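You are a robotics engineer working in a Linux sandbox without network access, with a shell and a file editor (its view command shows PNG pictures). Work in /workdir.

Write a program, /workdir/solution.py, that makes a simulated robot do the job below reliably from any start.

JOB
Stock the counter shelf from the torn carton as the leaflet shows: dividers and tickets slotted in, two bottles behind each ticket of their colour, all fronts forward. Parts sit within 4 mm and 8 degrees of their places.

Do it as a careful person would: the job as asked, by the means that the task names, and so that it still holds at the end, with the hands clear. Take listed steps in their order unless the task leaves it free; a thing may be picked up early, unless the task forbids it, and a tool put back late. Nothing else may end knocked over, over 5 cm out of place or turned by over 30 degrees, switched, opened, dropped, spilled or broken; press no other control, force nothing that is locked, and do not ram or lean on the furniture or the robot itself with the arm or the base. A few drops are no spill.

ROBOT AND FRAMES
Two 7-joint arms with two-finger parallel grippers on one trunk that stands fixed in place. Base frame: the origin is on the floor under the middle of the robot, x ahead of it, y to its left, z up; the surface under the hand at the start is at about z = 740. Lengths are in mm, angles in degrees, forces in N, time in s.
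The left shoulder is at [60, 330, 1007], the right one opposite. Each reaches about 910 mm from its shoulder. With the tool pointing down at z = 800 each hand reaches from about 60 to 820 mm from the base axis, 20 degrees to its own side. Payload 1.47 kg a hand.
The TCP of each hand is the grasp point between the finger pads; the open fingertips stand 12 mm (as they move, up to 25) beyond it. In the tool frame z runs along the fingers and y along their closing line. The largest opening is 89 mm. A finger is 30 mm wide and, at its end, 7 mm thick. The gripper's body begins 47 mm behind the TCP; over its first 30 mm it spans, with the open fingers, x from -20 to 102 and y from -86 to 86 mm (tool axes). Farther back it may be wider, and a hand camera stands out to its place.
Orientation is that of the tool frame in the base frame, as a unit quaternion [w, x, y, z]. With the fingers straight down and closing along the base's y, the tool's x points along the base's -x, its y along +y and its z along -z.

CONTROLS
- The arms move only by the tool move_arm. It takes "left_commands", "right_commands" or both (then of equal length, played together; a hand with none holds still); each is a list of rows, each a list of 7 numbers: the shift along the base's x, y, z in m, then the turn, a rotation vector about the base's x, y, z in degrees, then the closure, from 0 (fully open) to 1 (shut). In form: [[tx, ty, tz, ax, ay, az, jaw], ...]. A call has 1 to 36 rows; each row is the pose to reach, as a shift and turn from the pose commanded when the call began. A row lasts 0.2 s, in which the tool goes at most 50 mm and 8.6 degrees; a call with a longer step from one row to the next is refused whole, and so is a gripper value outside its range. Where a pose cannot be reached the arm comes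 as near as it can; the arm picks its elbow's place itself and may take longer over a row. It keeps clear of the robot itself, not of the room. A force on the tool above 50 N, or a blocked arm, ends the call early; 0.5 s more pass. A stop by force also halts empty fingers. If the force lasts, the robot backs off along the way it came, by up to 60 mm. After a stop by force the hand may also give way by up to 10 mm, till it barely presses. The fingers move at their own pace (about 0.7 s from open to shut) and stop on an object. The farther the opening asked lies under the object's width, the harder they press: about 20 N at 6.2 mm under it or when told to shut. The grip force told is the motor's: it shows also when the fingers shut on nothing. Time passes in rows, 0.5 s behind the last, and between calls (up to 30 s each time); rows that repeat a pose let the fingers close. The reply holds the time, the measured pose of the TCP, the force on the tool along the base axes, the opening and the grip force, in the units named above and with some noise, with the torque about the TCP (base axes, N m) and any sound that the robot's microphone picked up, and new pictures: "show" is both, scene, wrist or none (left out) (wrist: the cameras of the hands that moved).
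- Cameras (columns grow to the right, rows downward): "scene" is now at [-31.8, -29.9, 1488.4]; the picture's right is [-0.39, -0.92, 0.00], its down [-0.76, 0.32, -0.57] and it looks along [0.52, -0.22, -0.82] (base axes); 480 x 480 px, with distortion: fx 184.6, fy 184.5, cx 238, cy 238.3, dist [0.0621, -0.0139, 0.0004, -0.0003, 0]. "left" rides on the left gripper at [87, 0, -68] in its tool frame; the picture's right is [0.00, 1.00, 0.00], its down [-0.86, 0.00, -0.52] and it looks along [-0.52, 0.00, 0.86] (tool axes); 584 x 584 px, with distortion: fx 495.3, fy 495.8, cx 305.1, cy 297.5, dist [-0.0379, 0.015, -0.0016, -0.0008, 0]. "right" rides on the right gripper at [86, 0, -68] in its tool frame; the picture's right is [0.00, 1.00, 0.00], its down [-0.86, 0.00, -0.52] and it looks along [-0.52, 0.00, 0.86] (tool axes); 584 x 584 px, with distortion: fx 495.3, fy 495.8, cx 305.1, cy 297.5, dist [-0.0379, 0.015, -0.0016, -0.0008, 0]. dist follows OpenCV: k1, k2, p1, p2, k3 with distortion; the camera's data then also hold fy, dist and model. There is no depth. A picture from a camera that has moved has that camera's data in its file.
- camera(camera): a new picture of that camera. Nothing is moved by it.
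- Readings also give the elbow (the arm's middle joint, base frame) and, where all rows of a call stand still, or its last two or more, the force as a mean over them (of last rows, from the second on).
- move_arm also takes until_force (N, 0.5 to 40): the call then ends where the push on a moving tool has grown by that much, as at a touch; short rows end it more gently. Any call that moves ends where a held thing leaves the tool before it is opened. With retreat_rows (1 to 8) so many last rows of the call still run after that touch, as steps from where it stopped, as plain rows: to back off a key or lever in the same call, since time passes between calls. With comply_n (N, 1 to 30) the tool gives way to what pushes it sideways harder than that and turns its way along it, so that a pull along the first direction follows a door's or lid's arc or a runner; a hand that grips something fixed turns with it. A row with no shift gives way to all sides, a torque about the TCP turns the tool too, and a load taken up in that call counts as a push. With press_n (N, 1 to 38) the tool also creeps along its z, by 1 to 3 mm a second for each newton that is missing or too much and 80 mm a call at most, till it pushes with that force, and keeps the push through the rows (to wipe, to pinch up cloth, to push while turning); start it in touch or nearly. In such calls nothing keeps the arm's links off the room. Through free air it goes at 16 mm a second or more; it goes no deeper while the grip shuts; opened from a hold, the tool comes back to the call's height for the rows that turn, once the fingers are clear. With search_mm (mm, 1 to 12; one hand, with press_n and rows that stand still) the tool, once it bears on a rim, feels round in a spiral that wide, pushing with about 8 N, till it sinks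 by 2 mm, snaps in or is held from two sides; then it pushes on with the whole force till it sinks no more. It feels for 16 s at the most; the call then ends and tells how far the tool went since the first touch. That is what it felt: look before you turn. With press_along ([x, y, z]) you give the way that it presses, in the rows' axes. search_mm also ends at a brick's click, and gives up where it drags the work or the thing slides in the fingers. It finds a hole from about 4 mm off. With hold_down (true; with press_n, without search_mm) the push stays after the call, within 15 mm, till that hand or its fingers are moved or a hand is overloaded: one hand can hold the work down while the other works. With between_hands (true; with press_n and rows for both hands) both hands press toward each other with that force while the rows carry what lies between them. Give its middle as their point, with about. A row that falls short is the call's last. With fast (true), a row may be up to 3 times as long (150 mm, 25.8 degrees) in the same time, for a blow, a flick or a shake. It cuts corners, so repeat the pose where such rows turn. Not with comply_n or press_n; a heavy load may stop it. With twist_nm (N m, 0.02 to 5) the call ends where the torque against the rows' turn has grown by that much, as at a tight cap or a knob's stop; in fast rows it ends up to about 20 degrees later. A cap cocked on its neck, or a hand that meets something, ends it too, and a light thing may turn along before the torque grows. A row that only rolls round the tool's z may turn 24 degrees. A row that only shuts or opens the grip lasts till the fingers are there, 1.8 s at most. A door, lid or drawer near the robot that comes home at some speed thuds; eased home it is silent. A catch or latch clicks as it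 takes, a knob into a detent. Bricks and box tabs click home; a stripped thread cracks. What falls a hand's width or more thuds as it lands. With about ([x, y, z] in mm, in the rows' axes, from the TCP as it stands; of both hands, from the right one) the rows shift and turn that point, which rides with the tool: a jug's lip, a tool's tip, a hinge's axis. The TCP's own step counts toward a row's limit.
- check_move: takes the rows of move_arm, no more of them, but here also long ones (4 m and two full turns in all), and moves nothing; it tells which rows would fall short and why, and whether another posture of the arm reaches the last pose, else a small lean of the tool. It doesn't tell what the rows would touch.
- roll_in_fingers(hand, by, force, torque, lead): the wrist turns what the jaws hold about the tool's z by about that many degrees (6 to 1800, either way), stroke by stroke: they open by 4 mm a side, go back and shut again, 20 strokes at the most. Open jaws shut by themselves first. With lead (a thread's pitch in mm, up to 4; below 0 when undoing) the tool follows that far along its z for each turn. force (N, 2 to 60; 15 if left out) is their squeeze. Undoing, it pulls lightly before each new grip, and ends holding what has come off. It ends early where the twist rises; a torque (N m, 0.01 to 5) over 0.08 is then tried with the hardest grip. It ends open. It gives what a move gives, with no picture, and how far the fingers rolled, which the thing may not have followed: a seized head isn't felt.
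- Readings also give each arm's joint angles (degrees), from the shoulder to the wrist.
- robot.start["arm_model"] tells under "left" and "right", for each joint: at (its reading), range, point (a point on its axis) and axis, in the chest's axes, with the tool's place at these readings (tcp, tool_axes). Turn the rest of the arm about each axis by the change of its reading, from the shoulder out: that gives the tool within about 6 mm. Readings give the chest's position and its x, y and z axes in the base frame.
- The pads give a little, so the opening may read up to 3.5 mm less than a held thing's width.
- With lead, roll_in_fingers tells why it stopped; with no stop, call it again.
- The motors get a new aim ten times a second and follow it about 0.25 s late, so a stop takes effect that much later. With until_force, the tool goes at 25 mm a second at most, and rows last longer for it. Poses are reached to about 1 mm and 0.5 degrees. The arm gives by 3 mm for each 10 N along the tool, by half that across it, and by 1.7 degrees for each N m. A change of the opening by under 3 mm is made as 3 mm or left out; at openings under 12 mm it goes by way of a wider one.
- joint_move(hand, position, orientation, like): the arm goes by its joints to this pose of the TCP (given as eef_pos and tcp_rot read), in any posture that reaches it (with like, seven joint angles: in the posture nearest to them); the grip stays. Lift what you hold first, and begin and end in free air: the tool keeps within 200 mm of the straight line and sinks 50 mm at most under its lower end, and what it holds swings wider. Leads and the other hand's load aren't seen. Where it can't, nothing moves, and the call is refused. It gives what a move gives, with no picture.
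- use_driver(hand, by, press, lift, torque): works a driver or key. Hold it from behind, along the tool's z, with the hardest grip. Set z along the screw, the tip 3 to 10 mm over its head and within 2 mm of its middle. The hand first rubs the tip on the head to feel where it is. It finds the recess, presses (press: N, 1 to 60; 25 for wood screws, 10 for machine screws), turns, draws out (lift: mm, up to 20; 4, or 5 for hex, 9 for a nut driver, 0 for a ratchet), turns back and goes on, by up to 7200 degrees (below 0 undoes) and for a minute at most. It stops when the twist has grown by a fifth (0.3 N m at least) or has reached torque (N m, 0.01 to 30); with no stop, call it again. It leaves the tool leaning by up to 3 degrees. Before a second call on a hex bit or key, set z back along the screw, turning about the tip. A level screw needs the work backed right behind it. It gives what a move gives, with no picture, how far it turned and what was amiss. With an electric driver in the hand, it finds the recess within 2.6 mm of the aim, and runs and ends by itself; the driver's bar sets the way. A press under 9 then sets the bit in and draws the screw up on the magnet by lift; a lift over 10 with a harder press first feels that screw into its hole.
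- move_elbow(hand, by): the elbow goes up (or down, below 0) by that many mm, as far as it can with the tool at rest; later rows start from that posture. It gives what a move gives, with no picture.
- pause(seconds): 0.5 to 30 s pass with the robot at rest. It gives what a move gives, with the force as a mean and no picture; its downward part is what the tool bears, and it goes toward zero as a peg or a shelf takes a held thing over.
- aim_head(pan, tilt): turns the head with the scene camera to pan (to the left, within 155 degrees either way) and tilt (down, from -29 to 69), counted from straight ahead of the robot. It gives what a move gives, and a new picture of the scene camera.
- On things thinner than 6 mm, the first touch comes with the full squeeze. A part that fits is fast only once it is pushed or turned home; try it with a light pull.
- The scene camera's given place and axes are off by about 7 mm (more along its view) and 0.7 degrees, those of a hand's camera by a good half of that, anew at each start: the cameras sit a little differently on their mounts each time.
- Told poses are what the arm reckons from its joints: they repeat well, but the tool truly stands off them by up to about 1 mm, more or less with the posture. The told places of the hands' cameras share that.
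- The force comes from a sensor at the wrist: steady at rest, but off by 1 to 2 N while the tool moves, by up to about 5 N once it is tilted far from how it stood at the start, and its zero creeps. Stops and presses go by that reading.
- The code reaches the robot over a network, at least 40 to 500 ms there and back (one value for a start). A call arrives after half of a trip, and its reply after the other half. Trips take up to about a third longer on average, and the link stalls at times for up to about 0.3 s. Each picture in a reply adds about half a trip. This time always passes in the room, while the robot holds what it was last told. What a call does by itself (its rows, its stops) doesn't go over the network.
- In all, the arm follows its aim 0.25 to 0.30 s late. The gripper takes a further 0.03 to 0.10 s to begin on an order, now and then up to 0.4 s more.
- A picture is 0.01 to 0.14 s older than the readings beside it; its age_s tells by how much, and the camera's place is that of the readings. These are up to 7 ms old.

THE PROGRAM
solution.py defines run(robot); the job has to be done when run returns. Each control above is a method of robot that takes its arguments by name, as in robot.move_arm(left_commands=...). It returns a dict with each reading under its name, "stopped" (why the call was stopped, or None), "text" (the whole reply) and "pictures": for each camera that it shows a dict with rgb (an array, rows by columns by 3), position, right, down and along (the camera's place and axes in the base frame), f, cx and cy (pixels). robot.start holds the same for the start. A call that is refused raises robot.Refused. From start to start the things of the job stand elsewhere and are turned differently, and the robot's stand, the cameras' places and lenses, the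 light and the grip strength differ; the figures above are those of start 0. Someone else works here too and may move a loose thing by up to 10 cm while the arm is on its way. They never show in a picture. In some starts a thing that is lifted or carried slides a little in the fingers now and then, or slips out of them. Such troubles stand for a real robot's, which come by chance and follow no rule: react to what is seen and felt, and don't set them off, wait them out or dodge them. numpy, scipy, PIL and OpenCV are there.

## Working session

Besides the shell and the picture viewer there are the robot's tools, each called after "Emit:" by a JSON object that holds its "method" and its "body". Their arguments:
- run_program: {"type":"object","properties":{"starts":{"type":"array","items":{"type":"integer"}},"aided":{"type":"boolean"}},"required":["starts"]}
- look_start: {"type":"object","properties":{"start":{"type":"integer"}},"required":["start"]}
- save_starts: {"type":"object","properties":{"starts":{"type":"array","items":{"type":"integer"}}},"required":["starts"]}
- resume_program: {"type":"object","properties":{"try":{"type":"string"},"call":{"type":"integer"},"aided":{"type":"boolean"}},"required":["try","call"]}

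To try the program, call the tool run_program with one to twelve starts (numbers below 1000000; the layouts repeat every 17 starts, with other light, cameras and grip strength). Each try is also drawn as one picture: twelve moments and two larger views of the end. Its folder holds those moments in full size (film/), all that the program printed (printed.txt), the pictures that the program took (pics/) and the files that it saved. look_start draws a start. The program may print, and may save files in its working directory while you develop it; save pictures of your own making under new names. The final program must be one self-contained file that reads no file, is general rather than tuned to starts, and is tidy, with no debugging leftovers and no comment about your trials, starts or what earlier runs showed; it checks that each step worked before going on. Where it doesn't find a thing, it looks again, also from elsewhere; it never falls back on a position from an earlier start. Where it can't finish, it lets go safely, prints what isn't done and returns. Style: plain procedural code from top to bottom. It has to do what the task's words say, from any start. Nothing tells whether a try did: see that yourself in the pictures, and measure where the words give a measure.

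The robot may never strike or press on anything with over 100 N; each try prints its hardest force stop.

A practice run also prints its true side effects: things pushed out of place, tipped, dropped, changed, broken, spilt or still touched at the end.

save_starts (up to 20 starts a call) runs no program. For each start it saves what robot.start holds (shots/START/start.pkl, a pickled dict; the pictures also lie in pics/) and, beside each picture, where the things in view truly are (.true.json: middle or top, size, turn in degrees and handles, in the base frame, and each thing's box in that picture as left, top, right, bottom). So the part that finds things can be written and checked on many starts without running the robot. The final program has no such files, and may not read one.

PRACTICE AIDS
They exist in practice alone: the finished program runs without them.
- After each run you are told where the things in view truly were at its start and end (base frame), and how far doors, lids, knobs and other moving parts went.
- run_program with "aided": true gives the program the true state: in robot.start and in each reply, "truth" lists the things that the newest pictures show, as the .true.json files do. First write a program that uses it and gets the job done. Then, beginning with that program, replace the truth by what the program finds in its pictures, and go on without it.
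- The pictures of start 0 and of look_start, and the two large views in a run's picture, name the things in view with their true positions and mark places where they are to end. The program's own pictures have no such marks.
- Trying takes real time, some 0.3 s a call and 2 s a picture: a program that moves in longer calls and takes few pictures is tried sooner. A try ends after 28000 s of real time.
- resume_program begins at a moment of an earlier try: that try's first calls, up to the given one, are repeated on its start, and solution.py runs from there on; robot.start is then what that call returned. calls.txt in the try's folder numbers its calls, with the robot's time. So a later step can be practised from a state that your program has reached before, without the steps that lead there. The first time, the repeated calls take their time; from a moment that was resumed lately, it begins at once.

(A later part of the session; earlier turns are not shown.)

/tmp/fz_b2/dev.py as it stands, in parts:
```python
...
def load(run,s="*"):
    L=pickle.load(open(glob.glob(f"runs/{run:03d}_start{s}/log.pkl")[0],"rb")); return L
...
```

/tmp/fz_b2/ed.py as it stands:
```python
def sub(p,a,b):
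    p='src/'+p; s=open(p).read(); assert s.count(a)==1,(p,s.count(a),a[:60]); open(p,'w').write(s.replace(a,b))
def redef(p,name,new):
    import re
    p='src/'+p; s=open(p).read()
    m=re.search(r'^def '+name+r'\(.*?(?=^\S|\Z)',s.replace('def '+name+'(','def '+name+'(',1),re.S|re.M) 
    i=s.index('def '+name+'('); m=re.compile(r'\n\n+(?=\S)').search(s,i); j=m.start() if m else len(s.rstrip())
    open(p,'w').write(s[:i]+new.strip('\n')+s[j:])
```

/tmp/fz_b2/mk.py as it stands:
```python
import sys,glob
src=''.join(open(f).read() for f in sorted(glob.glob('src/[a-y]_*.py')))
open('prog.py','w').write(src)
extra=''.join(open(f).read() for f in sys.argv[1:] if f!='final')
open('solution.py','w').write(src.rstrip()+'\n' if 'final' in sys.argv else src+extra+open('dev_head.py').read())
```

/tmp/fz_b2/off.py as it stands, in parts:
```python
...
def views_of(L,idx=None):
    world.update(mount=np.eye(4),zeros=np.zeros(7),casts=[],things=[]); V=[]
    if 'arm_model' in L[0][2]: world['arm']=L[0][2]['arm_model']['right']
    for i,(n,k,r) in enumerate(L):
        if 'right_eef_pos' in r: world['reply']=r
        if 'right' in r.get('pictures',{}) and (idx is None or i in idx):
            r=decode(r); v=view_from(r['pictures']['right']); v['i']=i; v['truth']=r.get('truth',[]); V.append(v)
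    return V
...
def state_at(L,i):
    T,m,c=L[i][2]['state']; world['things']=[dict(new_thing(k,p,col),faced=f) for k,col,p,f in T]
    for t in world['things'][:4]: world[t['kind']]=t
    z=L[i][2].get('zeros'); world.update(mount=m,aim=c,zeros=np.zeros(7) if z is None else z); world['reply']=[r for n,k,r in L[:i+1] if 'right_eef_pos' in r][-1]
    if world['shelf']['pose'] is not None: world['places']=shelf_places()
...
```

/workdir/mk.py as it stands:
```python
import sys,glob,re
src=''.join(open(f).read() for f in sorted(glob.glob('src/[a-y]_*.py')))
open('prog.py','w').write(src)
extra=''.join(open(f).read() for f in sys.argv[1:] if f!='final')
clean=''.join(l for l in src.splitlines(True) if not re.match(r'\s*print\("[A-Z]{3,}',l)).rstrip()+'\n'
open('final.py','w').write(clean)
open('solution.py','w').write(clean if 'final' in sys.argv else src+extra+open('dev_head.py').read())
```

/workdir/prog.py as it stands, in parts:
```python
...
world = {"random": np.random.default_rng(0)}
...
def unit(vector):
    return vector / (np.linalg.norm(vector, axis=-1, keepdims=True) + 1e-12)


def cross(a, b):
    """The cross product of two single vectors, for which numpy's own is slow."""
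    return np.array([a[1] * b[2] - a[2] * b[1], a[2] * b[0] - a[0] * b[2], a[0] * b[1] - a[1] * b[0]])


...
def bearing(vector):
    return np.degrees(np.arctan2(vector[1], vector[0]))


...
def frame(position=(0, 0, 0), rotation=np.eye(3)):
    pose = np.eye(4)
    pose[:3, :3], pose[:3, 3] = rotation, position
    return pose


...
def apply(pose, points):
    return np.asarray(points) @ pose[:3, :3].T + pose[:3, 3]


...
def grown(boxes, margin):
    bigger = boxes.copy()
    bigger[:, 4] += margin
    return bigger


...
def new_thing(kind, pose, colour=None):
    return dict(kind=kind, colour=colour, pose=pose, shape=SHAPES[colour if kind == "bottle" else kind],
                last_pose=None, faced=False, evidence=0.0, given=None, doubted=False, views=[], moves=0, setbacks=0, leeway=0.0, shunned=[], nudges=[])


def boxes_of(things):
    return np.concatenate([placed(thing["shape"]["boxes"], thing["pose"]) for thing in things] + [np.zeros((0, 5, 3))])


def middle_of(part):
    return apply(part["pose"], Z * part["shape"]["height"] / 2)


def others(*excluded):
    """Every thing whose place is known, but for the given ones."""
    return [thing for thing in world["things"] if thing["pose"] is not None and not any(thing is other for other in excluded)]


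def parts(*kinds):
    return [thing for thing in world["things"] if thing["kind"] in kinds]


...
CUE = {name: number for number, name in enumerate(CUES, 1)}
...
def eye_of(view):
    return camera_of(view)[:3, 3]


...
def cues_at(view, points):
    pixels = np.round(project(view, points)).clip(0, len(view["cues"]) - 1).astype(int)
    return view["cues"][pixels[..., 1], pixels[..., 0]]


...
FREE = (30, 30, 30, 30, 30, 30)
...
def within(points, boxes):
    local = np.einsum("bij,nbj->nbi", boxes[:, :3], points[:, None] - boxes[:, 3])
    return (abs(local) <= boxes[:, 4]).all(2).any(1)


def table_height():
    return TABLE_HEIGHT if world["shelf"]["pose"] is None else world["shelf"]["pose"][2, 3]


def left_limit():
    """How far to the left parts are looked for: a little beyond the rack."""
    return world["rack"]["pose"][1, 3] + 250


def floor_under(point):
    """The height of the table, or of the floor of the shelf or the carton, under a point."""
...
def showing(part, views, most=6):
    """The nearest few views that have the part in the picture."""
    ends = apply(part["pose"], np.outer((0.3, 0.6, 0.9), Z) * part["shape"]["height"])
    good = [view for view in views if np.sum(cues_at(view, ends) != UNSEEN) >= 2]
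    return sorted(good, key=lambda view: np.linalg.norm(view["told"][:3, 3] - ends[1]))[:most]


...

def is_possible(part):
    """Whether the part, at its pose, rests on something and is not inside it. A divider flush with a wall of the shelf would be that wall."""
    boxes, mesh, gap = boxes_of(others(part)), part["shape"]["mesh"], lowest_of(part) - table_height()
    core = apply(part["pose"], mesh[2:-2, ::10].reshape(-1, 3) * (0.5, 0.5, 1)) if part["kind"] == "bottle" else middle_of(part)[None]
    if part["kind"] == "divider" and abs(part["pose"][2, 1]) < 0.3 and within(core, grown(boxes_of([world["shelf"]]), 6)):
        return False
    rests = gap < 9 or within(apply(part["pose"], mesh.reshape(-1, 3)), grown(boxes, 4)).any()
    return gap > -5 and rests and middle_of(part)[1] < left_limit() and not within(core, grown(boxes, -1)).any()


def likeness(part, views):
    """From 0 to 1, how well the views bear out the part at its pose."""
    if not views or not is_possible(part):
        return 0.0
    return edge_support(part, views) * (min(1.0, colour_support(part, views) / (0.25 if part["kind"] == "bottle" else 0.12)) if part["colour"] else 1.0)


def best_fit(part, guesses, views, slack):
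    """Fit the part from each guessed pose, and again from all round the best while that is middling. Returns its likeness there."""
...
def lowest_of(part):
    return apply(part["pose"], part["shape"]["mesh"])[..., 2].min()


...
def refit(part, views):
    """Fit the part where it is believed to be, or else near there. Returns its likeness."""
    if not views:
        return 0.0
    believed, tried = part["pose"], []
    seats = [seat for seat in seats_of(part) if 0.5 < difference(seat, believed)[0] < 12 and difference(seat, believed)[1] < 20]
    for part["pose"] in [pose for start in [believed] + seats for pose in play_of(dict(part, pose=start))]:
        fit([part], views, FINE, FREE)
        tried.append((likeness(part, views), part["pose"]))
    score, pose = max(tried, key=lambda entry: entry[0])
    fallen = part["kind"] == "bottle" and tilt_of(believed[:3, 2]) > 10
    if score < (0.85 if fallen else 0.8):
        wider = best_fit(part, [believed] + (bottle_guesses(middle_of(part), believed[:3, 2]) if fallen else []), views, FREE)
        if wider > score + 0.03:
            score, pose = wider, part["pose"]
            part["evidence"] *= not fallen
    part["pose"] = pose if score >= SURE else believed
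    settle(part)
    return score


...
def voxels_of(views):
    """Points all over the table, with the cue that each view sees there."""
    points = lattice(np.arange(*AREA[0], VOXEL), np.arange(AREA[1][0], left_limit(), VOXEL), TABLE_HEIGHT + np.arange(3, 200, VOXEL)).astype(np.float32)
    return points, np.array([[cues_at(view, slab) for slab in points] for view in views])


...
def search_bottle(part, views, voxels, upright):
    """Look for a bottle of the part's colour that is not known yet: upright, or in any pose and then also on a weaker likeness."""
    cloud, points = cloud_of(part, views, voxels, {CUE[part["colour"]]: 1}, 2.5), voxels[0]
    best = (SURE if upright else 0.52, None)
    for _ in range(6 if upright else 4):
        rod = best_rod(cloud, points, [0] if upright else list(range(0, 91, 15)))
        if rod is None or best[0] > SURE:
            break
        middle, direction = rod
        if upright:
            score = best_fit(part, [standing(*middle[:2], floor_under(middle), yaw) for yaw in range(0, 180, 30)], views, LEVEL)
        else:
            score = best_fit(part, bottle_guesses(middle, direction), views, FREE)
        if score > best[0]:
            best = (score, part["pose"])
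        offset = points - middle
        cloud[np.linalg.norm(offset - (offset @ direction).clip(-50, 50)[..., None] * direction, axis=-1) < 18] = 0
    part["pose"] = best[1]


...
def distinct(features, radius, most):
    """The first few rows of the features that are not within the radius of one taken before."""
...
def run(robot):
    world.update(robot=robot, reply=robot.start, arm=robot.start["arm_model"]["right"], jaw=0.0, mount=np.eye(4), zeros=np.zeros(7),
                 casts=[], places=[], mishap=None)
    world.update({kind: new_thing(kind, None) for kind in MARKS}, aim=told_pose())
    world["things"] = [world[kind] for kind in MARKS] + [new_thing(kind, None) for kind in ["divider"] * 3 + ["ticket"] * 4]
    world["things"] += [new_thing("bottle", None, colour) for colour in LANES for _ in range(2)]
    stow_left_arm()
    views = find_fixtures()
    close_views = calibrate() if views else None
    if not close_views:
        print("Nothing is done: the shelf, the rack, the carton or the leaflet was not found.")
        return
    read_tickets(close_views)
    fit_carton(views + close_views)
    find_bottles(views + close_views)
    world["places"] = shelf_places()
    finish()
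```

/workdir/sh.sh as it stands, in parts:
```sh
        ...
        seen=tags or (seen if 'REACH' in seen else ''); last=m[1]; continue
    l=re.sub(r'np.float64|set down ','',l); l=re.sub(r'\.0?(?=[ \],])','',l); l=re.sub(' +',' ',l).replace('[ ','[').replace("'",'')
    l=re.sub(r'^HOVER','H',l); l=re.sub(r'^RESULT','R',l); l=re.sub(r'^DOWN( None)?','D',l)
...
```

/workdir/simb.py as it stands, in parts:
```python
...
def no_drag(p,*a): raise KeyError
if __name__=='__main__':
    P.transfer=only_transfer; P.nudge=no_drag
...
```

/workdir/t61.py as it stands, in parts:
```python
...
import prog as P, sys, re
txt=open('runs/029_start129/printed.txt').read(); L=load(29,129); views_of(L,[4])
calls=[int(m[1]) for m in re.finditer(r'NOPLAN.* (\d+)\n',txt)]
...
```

View /workdir/v/a.png

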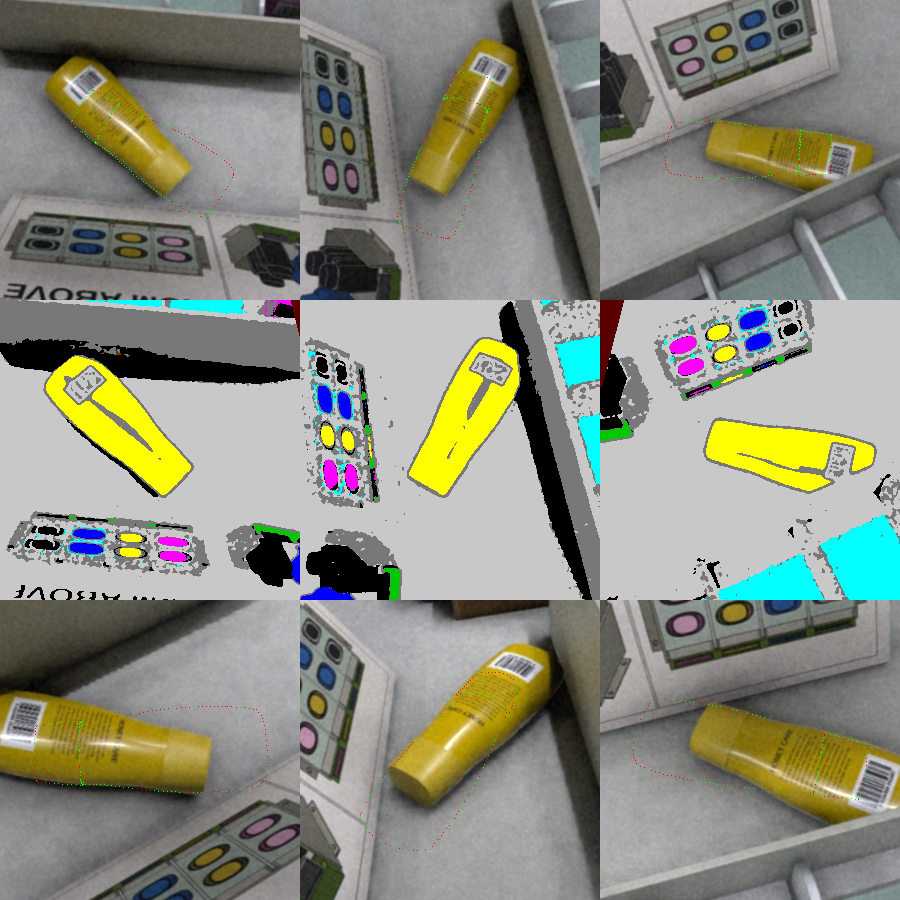

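```bash
cd /workdir && cp prog.py prog_old.py && python3 - <<'EOF'
from ed import *
redef('e_parts.py','is_possible','''
def is_possible(part):
    """Whether the part, at its pose, rests on something and is not inside it.

    A divider flush with a wall of the shelf, or with another divider, would be that thing seen twice.
    """
    boxes, mesh, gap = boxes_of(others(part)), part["shape"]["mesh"], lowest_of(part) - table_height()
    core = apply(part["pose"], mesh[2:-2, ::10].reshape(-1, 3) * (0.5, 0.5, 1)) if part["kind"] == "bottle" else middle_of(part)[None]
    walls = boxes_of([thing for thing in others(part) if thing["kind"] in ("shelf", "divider")])
    if part["kind"] == "divider" and abs(part["pose"][2, 1]) < 0.3 and within(core, grown(walls, 6)):
        return False
    if part["mirage"] is not None and np.linalg.norm(middle_of(part) - part["mirage"]) < 12:
        return False
    rests = gap < 9 or within(apply(part["pose"], mesh.reshape(-1, 3)), grown(boxes, 4)).any()
    return gap > -5 and rests and middle_of(part)[1] < left_limit() and not within(core, grown(boxes, -1)).any()
''')
sub('b_shapes.py','last_pose=None, faced=False,','last_pose=None, mirage=None, faced=False,')
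redef('e_parts.py','bottle_guesses','''
def bottle_guesses(part, middle, direction, views, count=6000):
    """Of many random poses round a rod of colour, those whose outlines best part the bottle's colour from the rest in the views."""
    random, floor, rings = world["random"], floor_under(middle), part["shape"]["mesh"][2:-1]
    axes = unit(direction * random.choice((-1, 1), (count, 1)) + random.normal(0, 0.17, (count, 3)))
    middles = middle + random.normal(0, 7, (count, 3)) + direction * random.normal(0, 20, (count, 1))
    rolls = random.uniform(0, np.pi, (count, 1))
    if abs(direction[2]) < 0.3 and middle[2] < floor + 40:
        axes[::2], middles[::2, 2], rolls[::2] = unit(axes[::2] * (1, 1, 0)), floor + rings[..., 1].max(), 0
    level = unit(np.cross(axes, Z + 0.001 * X))
    wide = level * np.cos(rolls) + np.cross(axes, level) * np.sin(rolls)
    feet = middles - axes * part["shape"]["height"] / 2
    spines, score = feet[:, None] + rings[:, 0, 2:] * axes[:, None], np.zeros(count)
    for view, side in itertools.product(showing(dict(part, pose=frame(middle - Z * 60)), views), (-1, 1)):
        aside = side * unit(np.cross(axes, eye_of(view) - middles))
        share = np.sum(aside * wide, 1, keepdims=True) ** 2
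        half = np.sqrt(share * rings[..., 0].max(1) ** 2 + (1 - share) * rings[..., 1].max(1) ** 2)
        inner, outer = (cues_at(view, spines + (half + margin)[..., None] * aside[:, None]) == CUE[part["colour"]] for margin in (-4, 4))
        score += np.sum(inner & ~outer, 1)
    best = np.argsort(-score)
    best = best[distinct(np.c_[middles, 60 * axes, 8 * np.cos(2 * rolls), 8 * np.sin(2 * rolls)][best], 11, 36)]
    return [frame(feet[i], np.c_[wide[i], np.cross(axes[i], wide[i]), axes[i]]) for i in best]
''')
sub('e_parts.py','bottle_guesses(middle_of(part), believed[:3, 2]) if fallen','bottle_guesses(part, middle_of(part), believed[:3, 2], views) if fallen')
sub('e_parts.py','best_fit(part, bottle_guesses(middle, direction), views, FREE)','best_fit(part, bottle_guesses(part, middle, direction, views), views, FREE)')
EOF
python3 mk.py; cat > t77.py <<'EOF'
from off import *
import prog as P, prog_old as O, sys, glob, re, os
O.world=P.world
def stocks():
    for f in sorted(glob.glob('runs/0[123]*/printed.txt')):
        run,s=map(int,re.findall(r'\d+',f)); call=0
        if not os.path.exists(f.replace('printed.txt','log.pkl')): continue
        calls=[]
        for l in open(f):
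            m=re.match(r'  #(\d+) ',l)
            if m: call=int(m[1])
            if l.startswith('STOCK'):
                for k,c,v in eval(l[6:].replace('np.float64','')):
                    if k=='bottle' and (v is None or v[1]>10): yield run,s,call,c,v
if __name__=='__main__':
    S=list(stocks()); S=[x for x in S if x[0]>=17]; L=None; key=None
    if sys.argv[2:]: S=[S[int(a)] for a in sys.argv[2:]]
    for n,(run,s,call,c,v) in list(enumerate(S))[int(sys.argv[1])::2]:
        if key!=(run,s):
            L=load(run,s); key=(run,s)
            if 'arm_model' not in L[0][2]: L[0][2]['arm_model']=load(32,133)[0][2]['arm_model']
        cams=[i for i,(k,_,r) in enumerate(L) if k=='camera' and i<=call+1][-19:]
        V=views_of(L,cams); state_at(L,cams[-1]); p=[b for b in parts('bottle') if b['pose'] is None and b['colour']==c]
        if not p: continue
        p=p[0]; vox=voxels_of(V); row=[]
        for M in (O,P):
            t=time.time(); p['pose']=None; M.search_bottle(p,V,vox,False)
            row.append('None' if p['pose'] is None else f"{middle_of(p).round().astype(int)} {round(bearing(p['pose'][:3,2]))} {likeness(p,showing(p,V)):.2f}"); row[-1]+=f' {time.time()-t:.0f}s'
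        print(f'{n:2d}',run,s,call,c,' | '.join(row),flush=True)
EOF
./par.sh t77.py
```

```text
 0 21 1 358 yellow [ 505 -424  809] -98 0.77 4s | [ 505 -424  809] -98 0.76 4s
 1 21 1 358 blue [ 753 -438  765] 147 0.87 3s | [ 753 -438  765] 147 0.87 3s
 2 21 1 422 yellow [ 504 -424  809] -97 0.82 2s | [ 504 -424  809] -97 0.82 3s
 3 21 1 422 blue [ 575 -286  818] -18 0.92 3s | [ 575 -286  818] -18 0.92 4s
 4 21 1 585 yellow [ 504 -424  808] -99 0.82 2s | [ 504 -424  808] -99 0.82 3s
 5 21 1 672 yellow [ 504 -424  809] -95 0.75 3s | [ 504 -424  809] -95 0.75 4s
 6 21 1 718 yellow [ 504 -424  809] -97 0.79 3s | [ 504 -424  809] -97 0.80 4s
 7 21 1 764 yellow [ 504 -424  809] -98 0.78 3s | [ 504 -424  809] -98 0.78 4s
 8 21 1 810 yellow [ 504 -424  809] -96 0.78 4s | [ 504 -424  809] -97 0.78 4s
 9 21 1 856 yellow [ 504 -424  809] -95 0.75 4s | [ 504 -424  809] -95 0.75 4s
10 21 1 902 yellow [ 504 -424  809] -98 0.78 3s | [ 504 -424  809] -98 0.77 4s
11 21 1 948 yellow [ 504 -424  809] -97 0.79 4s | [ 504 -424  809] -97 0.78 4s
12 21 1 994 yellow [ 504 -424  809] -96 0.76 3s | [ 504 -424  809] -96 0.73 4s
13 21 1 1040 yellow [ 504 -424  809] -97 0.80 3s | [ 504 -424  809] -98 0.80 4s
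14 21 1 1086 yellow [ 504 -424  809] -98 0.78 4s | [ 504 -424  809] -97 0.77 3s
15 21 1 1132 yellow [ 504 -424  809] -97 0.79 3s | [ 504 -424  809] -97 0.79 3s
16 21 1 1178 yellow [ 504 -424  809] -96 0.77 3s | [ 504 -423  809] -95 0.78 4s
17 21 1 1224 yellow [ 504 -424  809] -97 0.76 3s | [ 504 -424  809] -97 0.76 4s
18 21 10 249 pink [ 765 -143  756] 73 0.93 3s | [ 765 -143  756] 73 0.94 3s
19 21 10 323 pink [ 765 -143  755] 73 0.93 3s | [ 765 -143  755] 73 0.93 3s
20 21 10 383 pink [ 764 -142  754] 74 0.83 3s | [ 764 -142  754] 74 0.83 3s
21 21 10 383 blue [ 470 -514  796] 3 0.91 3s | [ 470 -514  796] 3 0.90 3s
22 21 10 478 pink [ 768 -135  755] -115 0.67 12s | [ 764 -142  754] 74 0.82 3s
23 21 10 478 yellow [ 389 -454  754] -155 0.94 2s | [ 389 -454  754] -155 0.93 2s
24 21 10 478 blue [ 465 -516  756] 45 0.94 3s | [ 465 -516  756] 45 0.94 3s
25 21 10 532 pink [ 764 -142  754] 74 0.84 4s | [ 764 -142  754] 74 0.85 3s
26 21 10 532 yellow [ 389 -454  753] -155 0.90 2s | [ 389 -454  753] -155 0.90 2s
27 21 10 532 black [ 878 -674  767] -43 0.85 4s | [ 878 -674  767] -43 0.85 4s
28 21 10 606 pink [ 759 -131  763] -123 0.57 11s | [ 764 -142  754] 74 0.83 3s
29 21 10 606 yellow [ 391 -457  754] -156 0.86 2s | [ 391 -457  754] -156 0.87 2s
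30 21 10 606 blue [ 403 -552  755] -91 0.90 2s | [ 403 -552  755] -91 0.90 3s
31 21 10 645 pink [ 765 -143  754] 74 0.84 3s | [ 765 -143  754] 74 0.84 3s
32 21 10 645 yellow [ 391 -457  754] -156 0.90 2s | [ 391 -457  754] -156 0.90 2s
33 21 10 645 blue [ 403 -552  756] -91 0.88 3s | [ 403 -552  756] -91 0.88 3s
34 21 10 752 pink [ 757 -141  759] 65 0.71 4s | [ 764 -142  754] 73 0.85 3s
35 21 10 752 yellow [ 390 -457  754] -156 0.94 2s | [ 390 -457  754] -156 0.93 3s
36 21 10 825 pink [ 753 -137  771] -118 0.68 12s | [ 746 -141  770] -127 0.62 11s
37 21 10 825 yellow [ 391 -457  754] -156 0.95 2s | [ 391 -457  754] -156 0.94 2s
38 21 10 875 pink [ 764 -142  754] 74 0.84 4s | [ 764 -142  754] 74 0.86 3s
39 21 10 875 yellow [ 391 -457  754] -156 0.90 2s | [ 390 -457  754] -156 0.91 2s
40 21 10 926 pink None 13s | [ 713 -116  788] -115 0.55 12s
41 21 10 926 yellow [ 390 -457  753] -156 0.94 2s | [ 390 -457  753] -156 0.93 2s
42 21 10 971 pink [ 765 -143  755] 73 0.89 4s | [ 765 -143  754] 73 0.83 3s
43 21 10 971 yellow [ 390 -457  754] -156 0.91 2s | [ 391 -457  754] -156 0.91 2s
44 21 10 1022 pink [ 756 -141  761] 66 0.68 13s | [ 764 -142  754] 74 0.84 4s
45 21 10 1022 yellow [ 391 -457  754] -156 0.93 2s | [ 391 -457  754] -156 0.94 2s
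46 21 10 1073 pink [ 760 -142  757] 70 0.76 5s | [ 764 -142  754] 74 0.84 3s
47 21 10 1073 yellow [ 390 -457  754] -156 0.92 2s | [ 390 -457  754] -156 0.92 2s
48 21 10 1124 pink [ 746 -136  777] -121 0.61 12s | [ 765 -143  755] 73 0.81 8s
49 21 10 1124 yellow [ 390 -457  754] -156 0.95 2s | [ 390 -457  754] -156 0.95 2s
50 21 10 1175 pink [ 755 -141  762] 64 0.69 11s | [ 764 -142  754] 74 0.83 3s
51 21 10 1175 yellow [ 390 -457  754] -156 0.92 2s | [ 390 -457  754] -156 0.92 3s
52 21 5 325 blue [ 591 -657  762] -162 0.92 3s | [ 591 -657  762] -162 0.92 3s
53 21 5 377 blue [ 591 -657  761] -161 0.90 3s | [ 591 -657  760] -161 0.88 3s
54 21 5 377 blue [ 591 -657  761] -161 0.90 3s | [ 591 -657  761] -161 0.89 3s
55 21 5 454 blue [ 591 -657  762] -162 0.90 3s | [ 591 -657  762] -162 0.89 3s
56 21 5 498 blue [ 591 -656  762] -162 0.89 3s | [ 591 -656  762] -162 0.88 2s
57 21 5 542 blue [ 591 -656  760] -161 0.89 3s | [ 591 -656  760] -161 0.87 3s
58 21 5 587 blue [ 591 -657  762] -161 0.91 3s | [ 591 -657  762] -161 0.90 3s
59 21 5 631 blue [ 591 -656  761] -161 0.87 3s | [ 591 -656  761] -161 0.88 3s
60 22 5 37 blue [ 548 -744  764] -8 0.82 3s | [ 548 -745  764] -7 0.83 3s
61 22 5 37 blue [ 548 -744  764] -8 0.82 3s | [ 548 -744  764] -8 0.82 3s
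62 24 110 533 blue [ 787 -194  824] 65 0.54 8s | [ 787 -194  825] 65 0.53 10s
63 32 133 443 pink [ 756 -368  758] 64 0.60 10s | [ 741 -366  754] -122 0.90 3s
64 33 139 484 yellow [ 884 -547  755] -51 0.61 9s | [ 903 -567  753] -48 0.95 4s
65 33 139 614 yellow [ 898 -572  753] 127 0.68 7s | [ 902 -571  754] -57 0.93 4s
66 33 139 672 yellow None 8s | [ 909 -568  754] -55 0.93 4s
67 33 139 712 yellow None 7s | [ 909 -568  754] -55 0.93 4s
68 33 139 752 yellow [ 912 -566  755] 118 0.67 7s | [ 909 -568  754] -55 0.92 4s
69 33 139 810 yellow None 6s | [ 916 -573  754] -58 0.93 3s
70 33 139 856 yellow None 7s | None 10s
71 33 139 915 yellow [ 884 -571  790] 8 0.53 7s | [ 916 -571  754] -60 0.90 5s
72 33 139 975 yellow [ 910 -573  756] 119 0.64 7s | [ 916 -571  754] -61 0.94 4s
73 33 139 1015 yellow [ 915 -572  752] 118 0.64 6s | [ 917 -571  754] -61 0.94 4s
74 33 139 1074 yellow [ 924 -560  754] -65 0.94 3s | [ 924 -561  751] -65 0.85 2s
75 33 139 1133 yellow None 6s | [ 937 -567  754] -74 0.93 4s
76 33 139 1181 yellow None 6s | [ 937 -568  754] -75 0.94 7s
77 35 139 59 yellow None 7s | [ 892 -558  754] -50 0.91 4s
78 35 139 117 yellow [ 896 -541  751] -55 0.86 2s | [ 896 -541  751] -55 0.85 2s
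79 35 139 174 yellow None 6s | None 9s
80 35 139 231 yellow None 7s | [ 836 -617  754] -54 0.92 4s
81 35 139 271 yellow None 7s | [ 836 -617  754] -54 0.93 4s
82 36 145 413 yellow [ 771 -248  757] -119 0.64 8s | [ 751 -277  755] 50 0.90 2s
83 36 145 460 yellow [ 751 -277  755] 50 0.93 3s | [ 751 -277  755] 50 0.92 2s
84 36 145 506 yellow [ 770 -249  757] -118 0.67 8s | [ 751 -277  755] 50 0.92 2s
85 36 145 552 yellow [ 770 -247  755] -118 0.63 10s | [ 751 -277  755] 50 0.92 3s
86 36 145 598 yellow [ 758 -271  760] -122 0.66 8s | [ 751 -277  755] 50 0.91 2s
87 36 145 644 yellow [ 767 -260  755] -141 0.71 7s | [ 751 -277  755] 50 0.91 3s
88 36 145 690 yellow [ 751 -277  755] 50 0.92 3s | [ 751 -277  755] 50 0.92 2s
89 36 145 743 yellow [ 397 -129  761] 132 0.62 11s | [ 388 -113  754] -56 0.96 3s
90 36 146 529 black [ 425 -767  755] -101 0.89 5s | [ 425 -767  755] -101 0.89 5s
91 36 146 598 black [ 351 -707  754] -173 0.87 6s | [ 351 -707  754] -173 0.88 5s
92 36 146 651 black None 12s | [ 352 -703  754] -173 0.87 4s
93 36 146 691 black [ 352 -702  754] -173 0.89 6s | [ 352 -702  754] -173 0.89 5s
94 36 146 731 black [ 352 -702  754] -173 0.88 5s | [ 352 -702  754] -173 0.88 4s
```

```bash
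cd /workdir && cat src/y_run.py && wc -l src/*
```

```text
# ------------------------------------------------------------------ the job

MOST_TRIES = 24
KINDS = ("divider", "ticket", "bottle")


def suits(part, place):
    return (part["kind"], part["colour"]) == (place["kind"], place["colour"])


def sits_at(part, place):
    """Whether the part is in the place.

    The aim is well inside the tolerance. The part's leeway widens it with each correction, and fully once the part has passed.
    A ticket gets more, as its slot lets it lean by over 7 degrees but never by 8.
    """
    if not (suits(part, place) and part["faced"]):
        return False
    distance, angle = offset_from(part, place)
    return distance < 2.1 + 1.2 * part["leeway"] and angle < 4.3 + (4.7 if part["kind"] == "ticket" else 2.7) * part["leeway"]


def open_places():
    return [place for place in world["places"] if not any(sits_at(part, place) for part in parts(*KINDS))]


def is_loose(part):
    return not any(sits_at(part, place) for place in world["places"])


def forget(part):
    """Give up the part's pose, and note where it was last."""
    world["mishap"] = middle_of(part)
    part.update(pose=None, last_pose=part["pose"], faced=False, evidence=0.0, given=None, views=[], leeway=0.0)


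def recheck(views):
    """See that each part is still where it was. One that seems to have moved is inspected, and forgotten if it is gone."""
    for part in parts(*KINDS):
        before = part["pose"]
        if before is None:
            continue
        score = refit(part, showing(part, views))
        distance, angle = offset_from(part, dict(pose=before))
        print("RECHECK", part["kind"], part["colour"], round(score, 2), round(distance, 1), round(angle, 1)) if score < SURE or distance > 1.8 or angle > 6 else None
        if score >= SURE and distance < 1.8 and angle < 6:
            part["pose"] = before
        elif score >= SURE and is_loose(part) and not part["views"] and not part["moves"]:
            continue
        elif not inspect(part):
            forget(part)


def take_stock(spot):
    """Look round the spot and over the whole table, check what is known, and search for all that is missing."""
    spot = np.r_[spot[:2], table_height() + 30]
    views = look_from([viewpoint(spot, yaw, 25, 400) for yaw in azimuth(spot) - np.array([255, 180, 105, 30])]) + overview()
    fit_carton(views)
    recheck(views)
    missing = [part for part in parts(*KINDS) if part["pose"] is None]
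    find_bottles(views)
    for part in missing:
        if part["kind"] != "bottle":
            search_plate(part, views, spot)
        part["setbacks"] += part["pose"] is None
    world["mishap"] = None
    print("STOCK", [(p["kind"], p["colour"], None if p["pose"] is None else (middle_of(p).round().tolist(), round(tilt_of(p["pose"][:3, 2])))) for p in missing])


def blocker_of(part, goals, exact, plan, movable):
    """One of the movable parts without which this part would be much easier to move, or None."""
    ends = np.array([middle_of(part), goals[0][1][:3, 3]])[:, :2]
    gaps = [np.linalg.norm(ends - middle_of(other)[:2], axis=1).min() for other in movable]
    near = [movable[i] for i in np.argsort(gaps) if gaps[i] < 220][:4]
    for count in range(1, len(near) + 1):
        easier = plan_for(part, goals, exact, near[:count])
        if easier and (plan is None or easier["cost"] < plan["cost"] - 12):
            return near[count - 1]
    return None


def advance(part, place=None, depth=0):
    """One move that brings the part to its place, or to where it can be gripped better, or another part out of its way."""
    if not part["views"] and not inspect(part):
        return forget(part)
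    if place and sits_at(part, place):
        return
    bottles = [other for other in others(part) if other["kind"] == "bottle"]
    for movable, choices in zip(([bottle for bottle in bottles if is_loose(bottle)], bottles), itertools.tee(stages(part, place))):
        for goals, exact, limit in choices:
            plan = plan_for(part, goals, exact)
            blocker = blocker_of(part, goals, exact, plan, movable) if goals and depth < 2 and (plan is None or plan["cost"] > 12) else None
            if blocker and (plan is None or not blocker["setbacks"]):
                blocker["shunned"].append(middle_of(blocker))
                advance(blocker, None, depth + 1)
                part.update(views=[], setbacks=part["setbacks"] + (blocker["setbacks"] > 0))
                return
            if plan and plan["cost"] < limit:
                print("PLAN", part["kind"], part["colour"], exact, round(plan["cost"], 1), plan["grip"][:3, 3].round(), "lean", round(tilt_of(-(part["pose"] @ plan["entry"])[:3, 2])), round(tilt_of(-(plan["goal"] @ plan["grip"])[:3, 2])), plan["opened"], plan["released"], plan["goal"][:3, 3].round())
                outcome = transfer(part, plan)
                part["setbacks"] = part["setbacks"] + 1 if outcome in ("missed", "put back") and not part["doubted"] else 0
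                if outcome == "lost" or not inspect(part):
                    print("RESULT lost")
                    return forget(part)
                print("RESULT", outcome, part["faced"], np.round(offset_from(part, place), 1) if place else "")
                return
    print("NOPLAN", part["kind"], part["colour"], middle_of(part).round(), len(_LOG))
    part.update(views=[], setbacks=part["setbacks"] + 1)
    stroke = nudge_plan(part) if tilt_of(part["pose"][:3, 2]) > 20 and part["setbacks"] > 1 else None
    if stroke:
        print("DRAG", stroke[0][:3, 3].round(), round(tilt_of(-stroke[0][:3, 2])), stroke[1].round(), stroke[2])
        nudge(part, *stroke)
        if not inspect(part):
            forget(part)
        print("RESULT", None if part["pose"] is None else middle_of(part).round())


def next_job():
    """The next place and the part for it. Within a step of the leaflet, a part that gives trouble waits for the others."""
    jobs = [(place["step"], part["setbacks"], number, np.inf if part["pose"] is None else offset_from(part, place)[0], place, part)
            for number, place in enumerate(open_places()) for part in parts(*KINDS) if suits(part, place) and is_loose(part)]
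    return min(jobs, key=lambda job: job[:4])[4:]


def stock_shelf():
    """Fill the open places. False if one of them has to be given up."""
    while open_places():
        place, part = next_job()
        place["tries"] += 1
        if place["tries"] > MOST_TRIES:
            return False
        if world["mishap"] is not None:
            take_stock(world["mishap"])
        elif part["pose"] is None:
            take_stock((world["carton"]["pose"] if part["last_pose"] is None else part["last_pose"])[:3, 3])
        else:
            advance(part, place)
            if sits_at(part, place):
                part["leeway"] = 1.0
    return True


def review():
    """Look at the stocked shelf from all round and check each part anew."""
    shelf = world["shelf"]["pose"]
    sides = ((-60, -30), (60, -20), (0, -90), (0, -170), (0, -260))
    recheck(look_from([viewpoint(apply(shelf, (-20, y, 80)), yaw, 40, 380) for y, yaw in sides]))


def finish():
    """Stock the shelf until a review finds all in place, and tell what had to be given up."""
    while stock_shelf():
        review()
        if not open_places():
            break
    for place in open_places():
        print("Not done:", place["colour"] or "a", place["kind"], "is not in its place.")


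def run(robot):
    world.update(robot=robot, reply=robot.start, arm=robot.start["arm_model"]["right"], jaw=0.0, mount=np.eye(4), zeros=np.zeros(7),
                 casts=[], places=[], mishap=None)
    world.update({kind: new_thing(kind, None) for kind in MARKS}, aim=told_pose())
    world["things"] = [world[kind] for kind in MARKS] + [new_thing(kind, None) for kind in ["divider"] * 3 + ["ticket"] * 4]
    world["things"] += [new_thing("bottle", None, colour) for colour in LANES for _ in range(2)]
    stow_left_arm()
    views = find_fixtures()
    close_views = calibrate() if views else None
    if not close_views:
        print("Nothing is done: the shelf, the rack, the carton or the leaflet was not found.")
        return
    read_tickets(close_views)
    fit_carton(views + close_views)
    find_bottles(views + close_views)
    world["places"] = shelf_places()
    finish()
  225 src/a_core.py
  169 src/b_shapes.py
  217 src/c_pictures.py
   67 src/d_fixtures.py
  384 src/e_parts.py
  111 src/f_travel.py
  140 src/g_looking.py
  258 src/h_planning.py
  108 src/i_handling.py
  176 src/y_run.py
 1855 total
```

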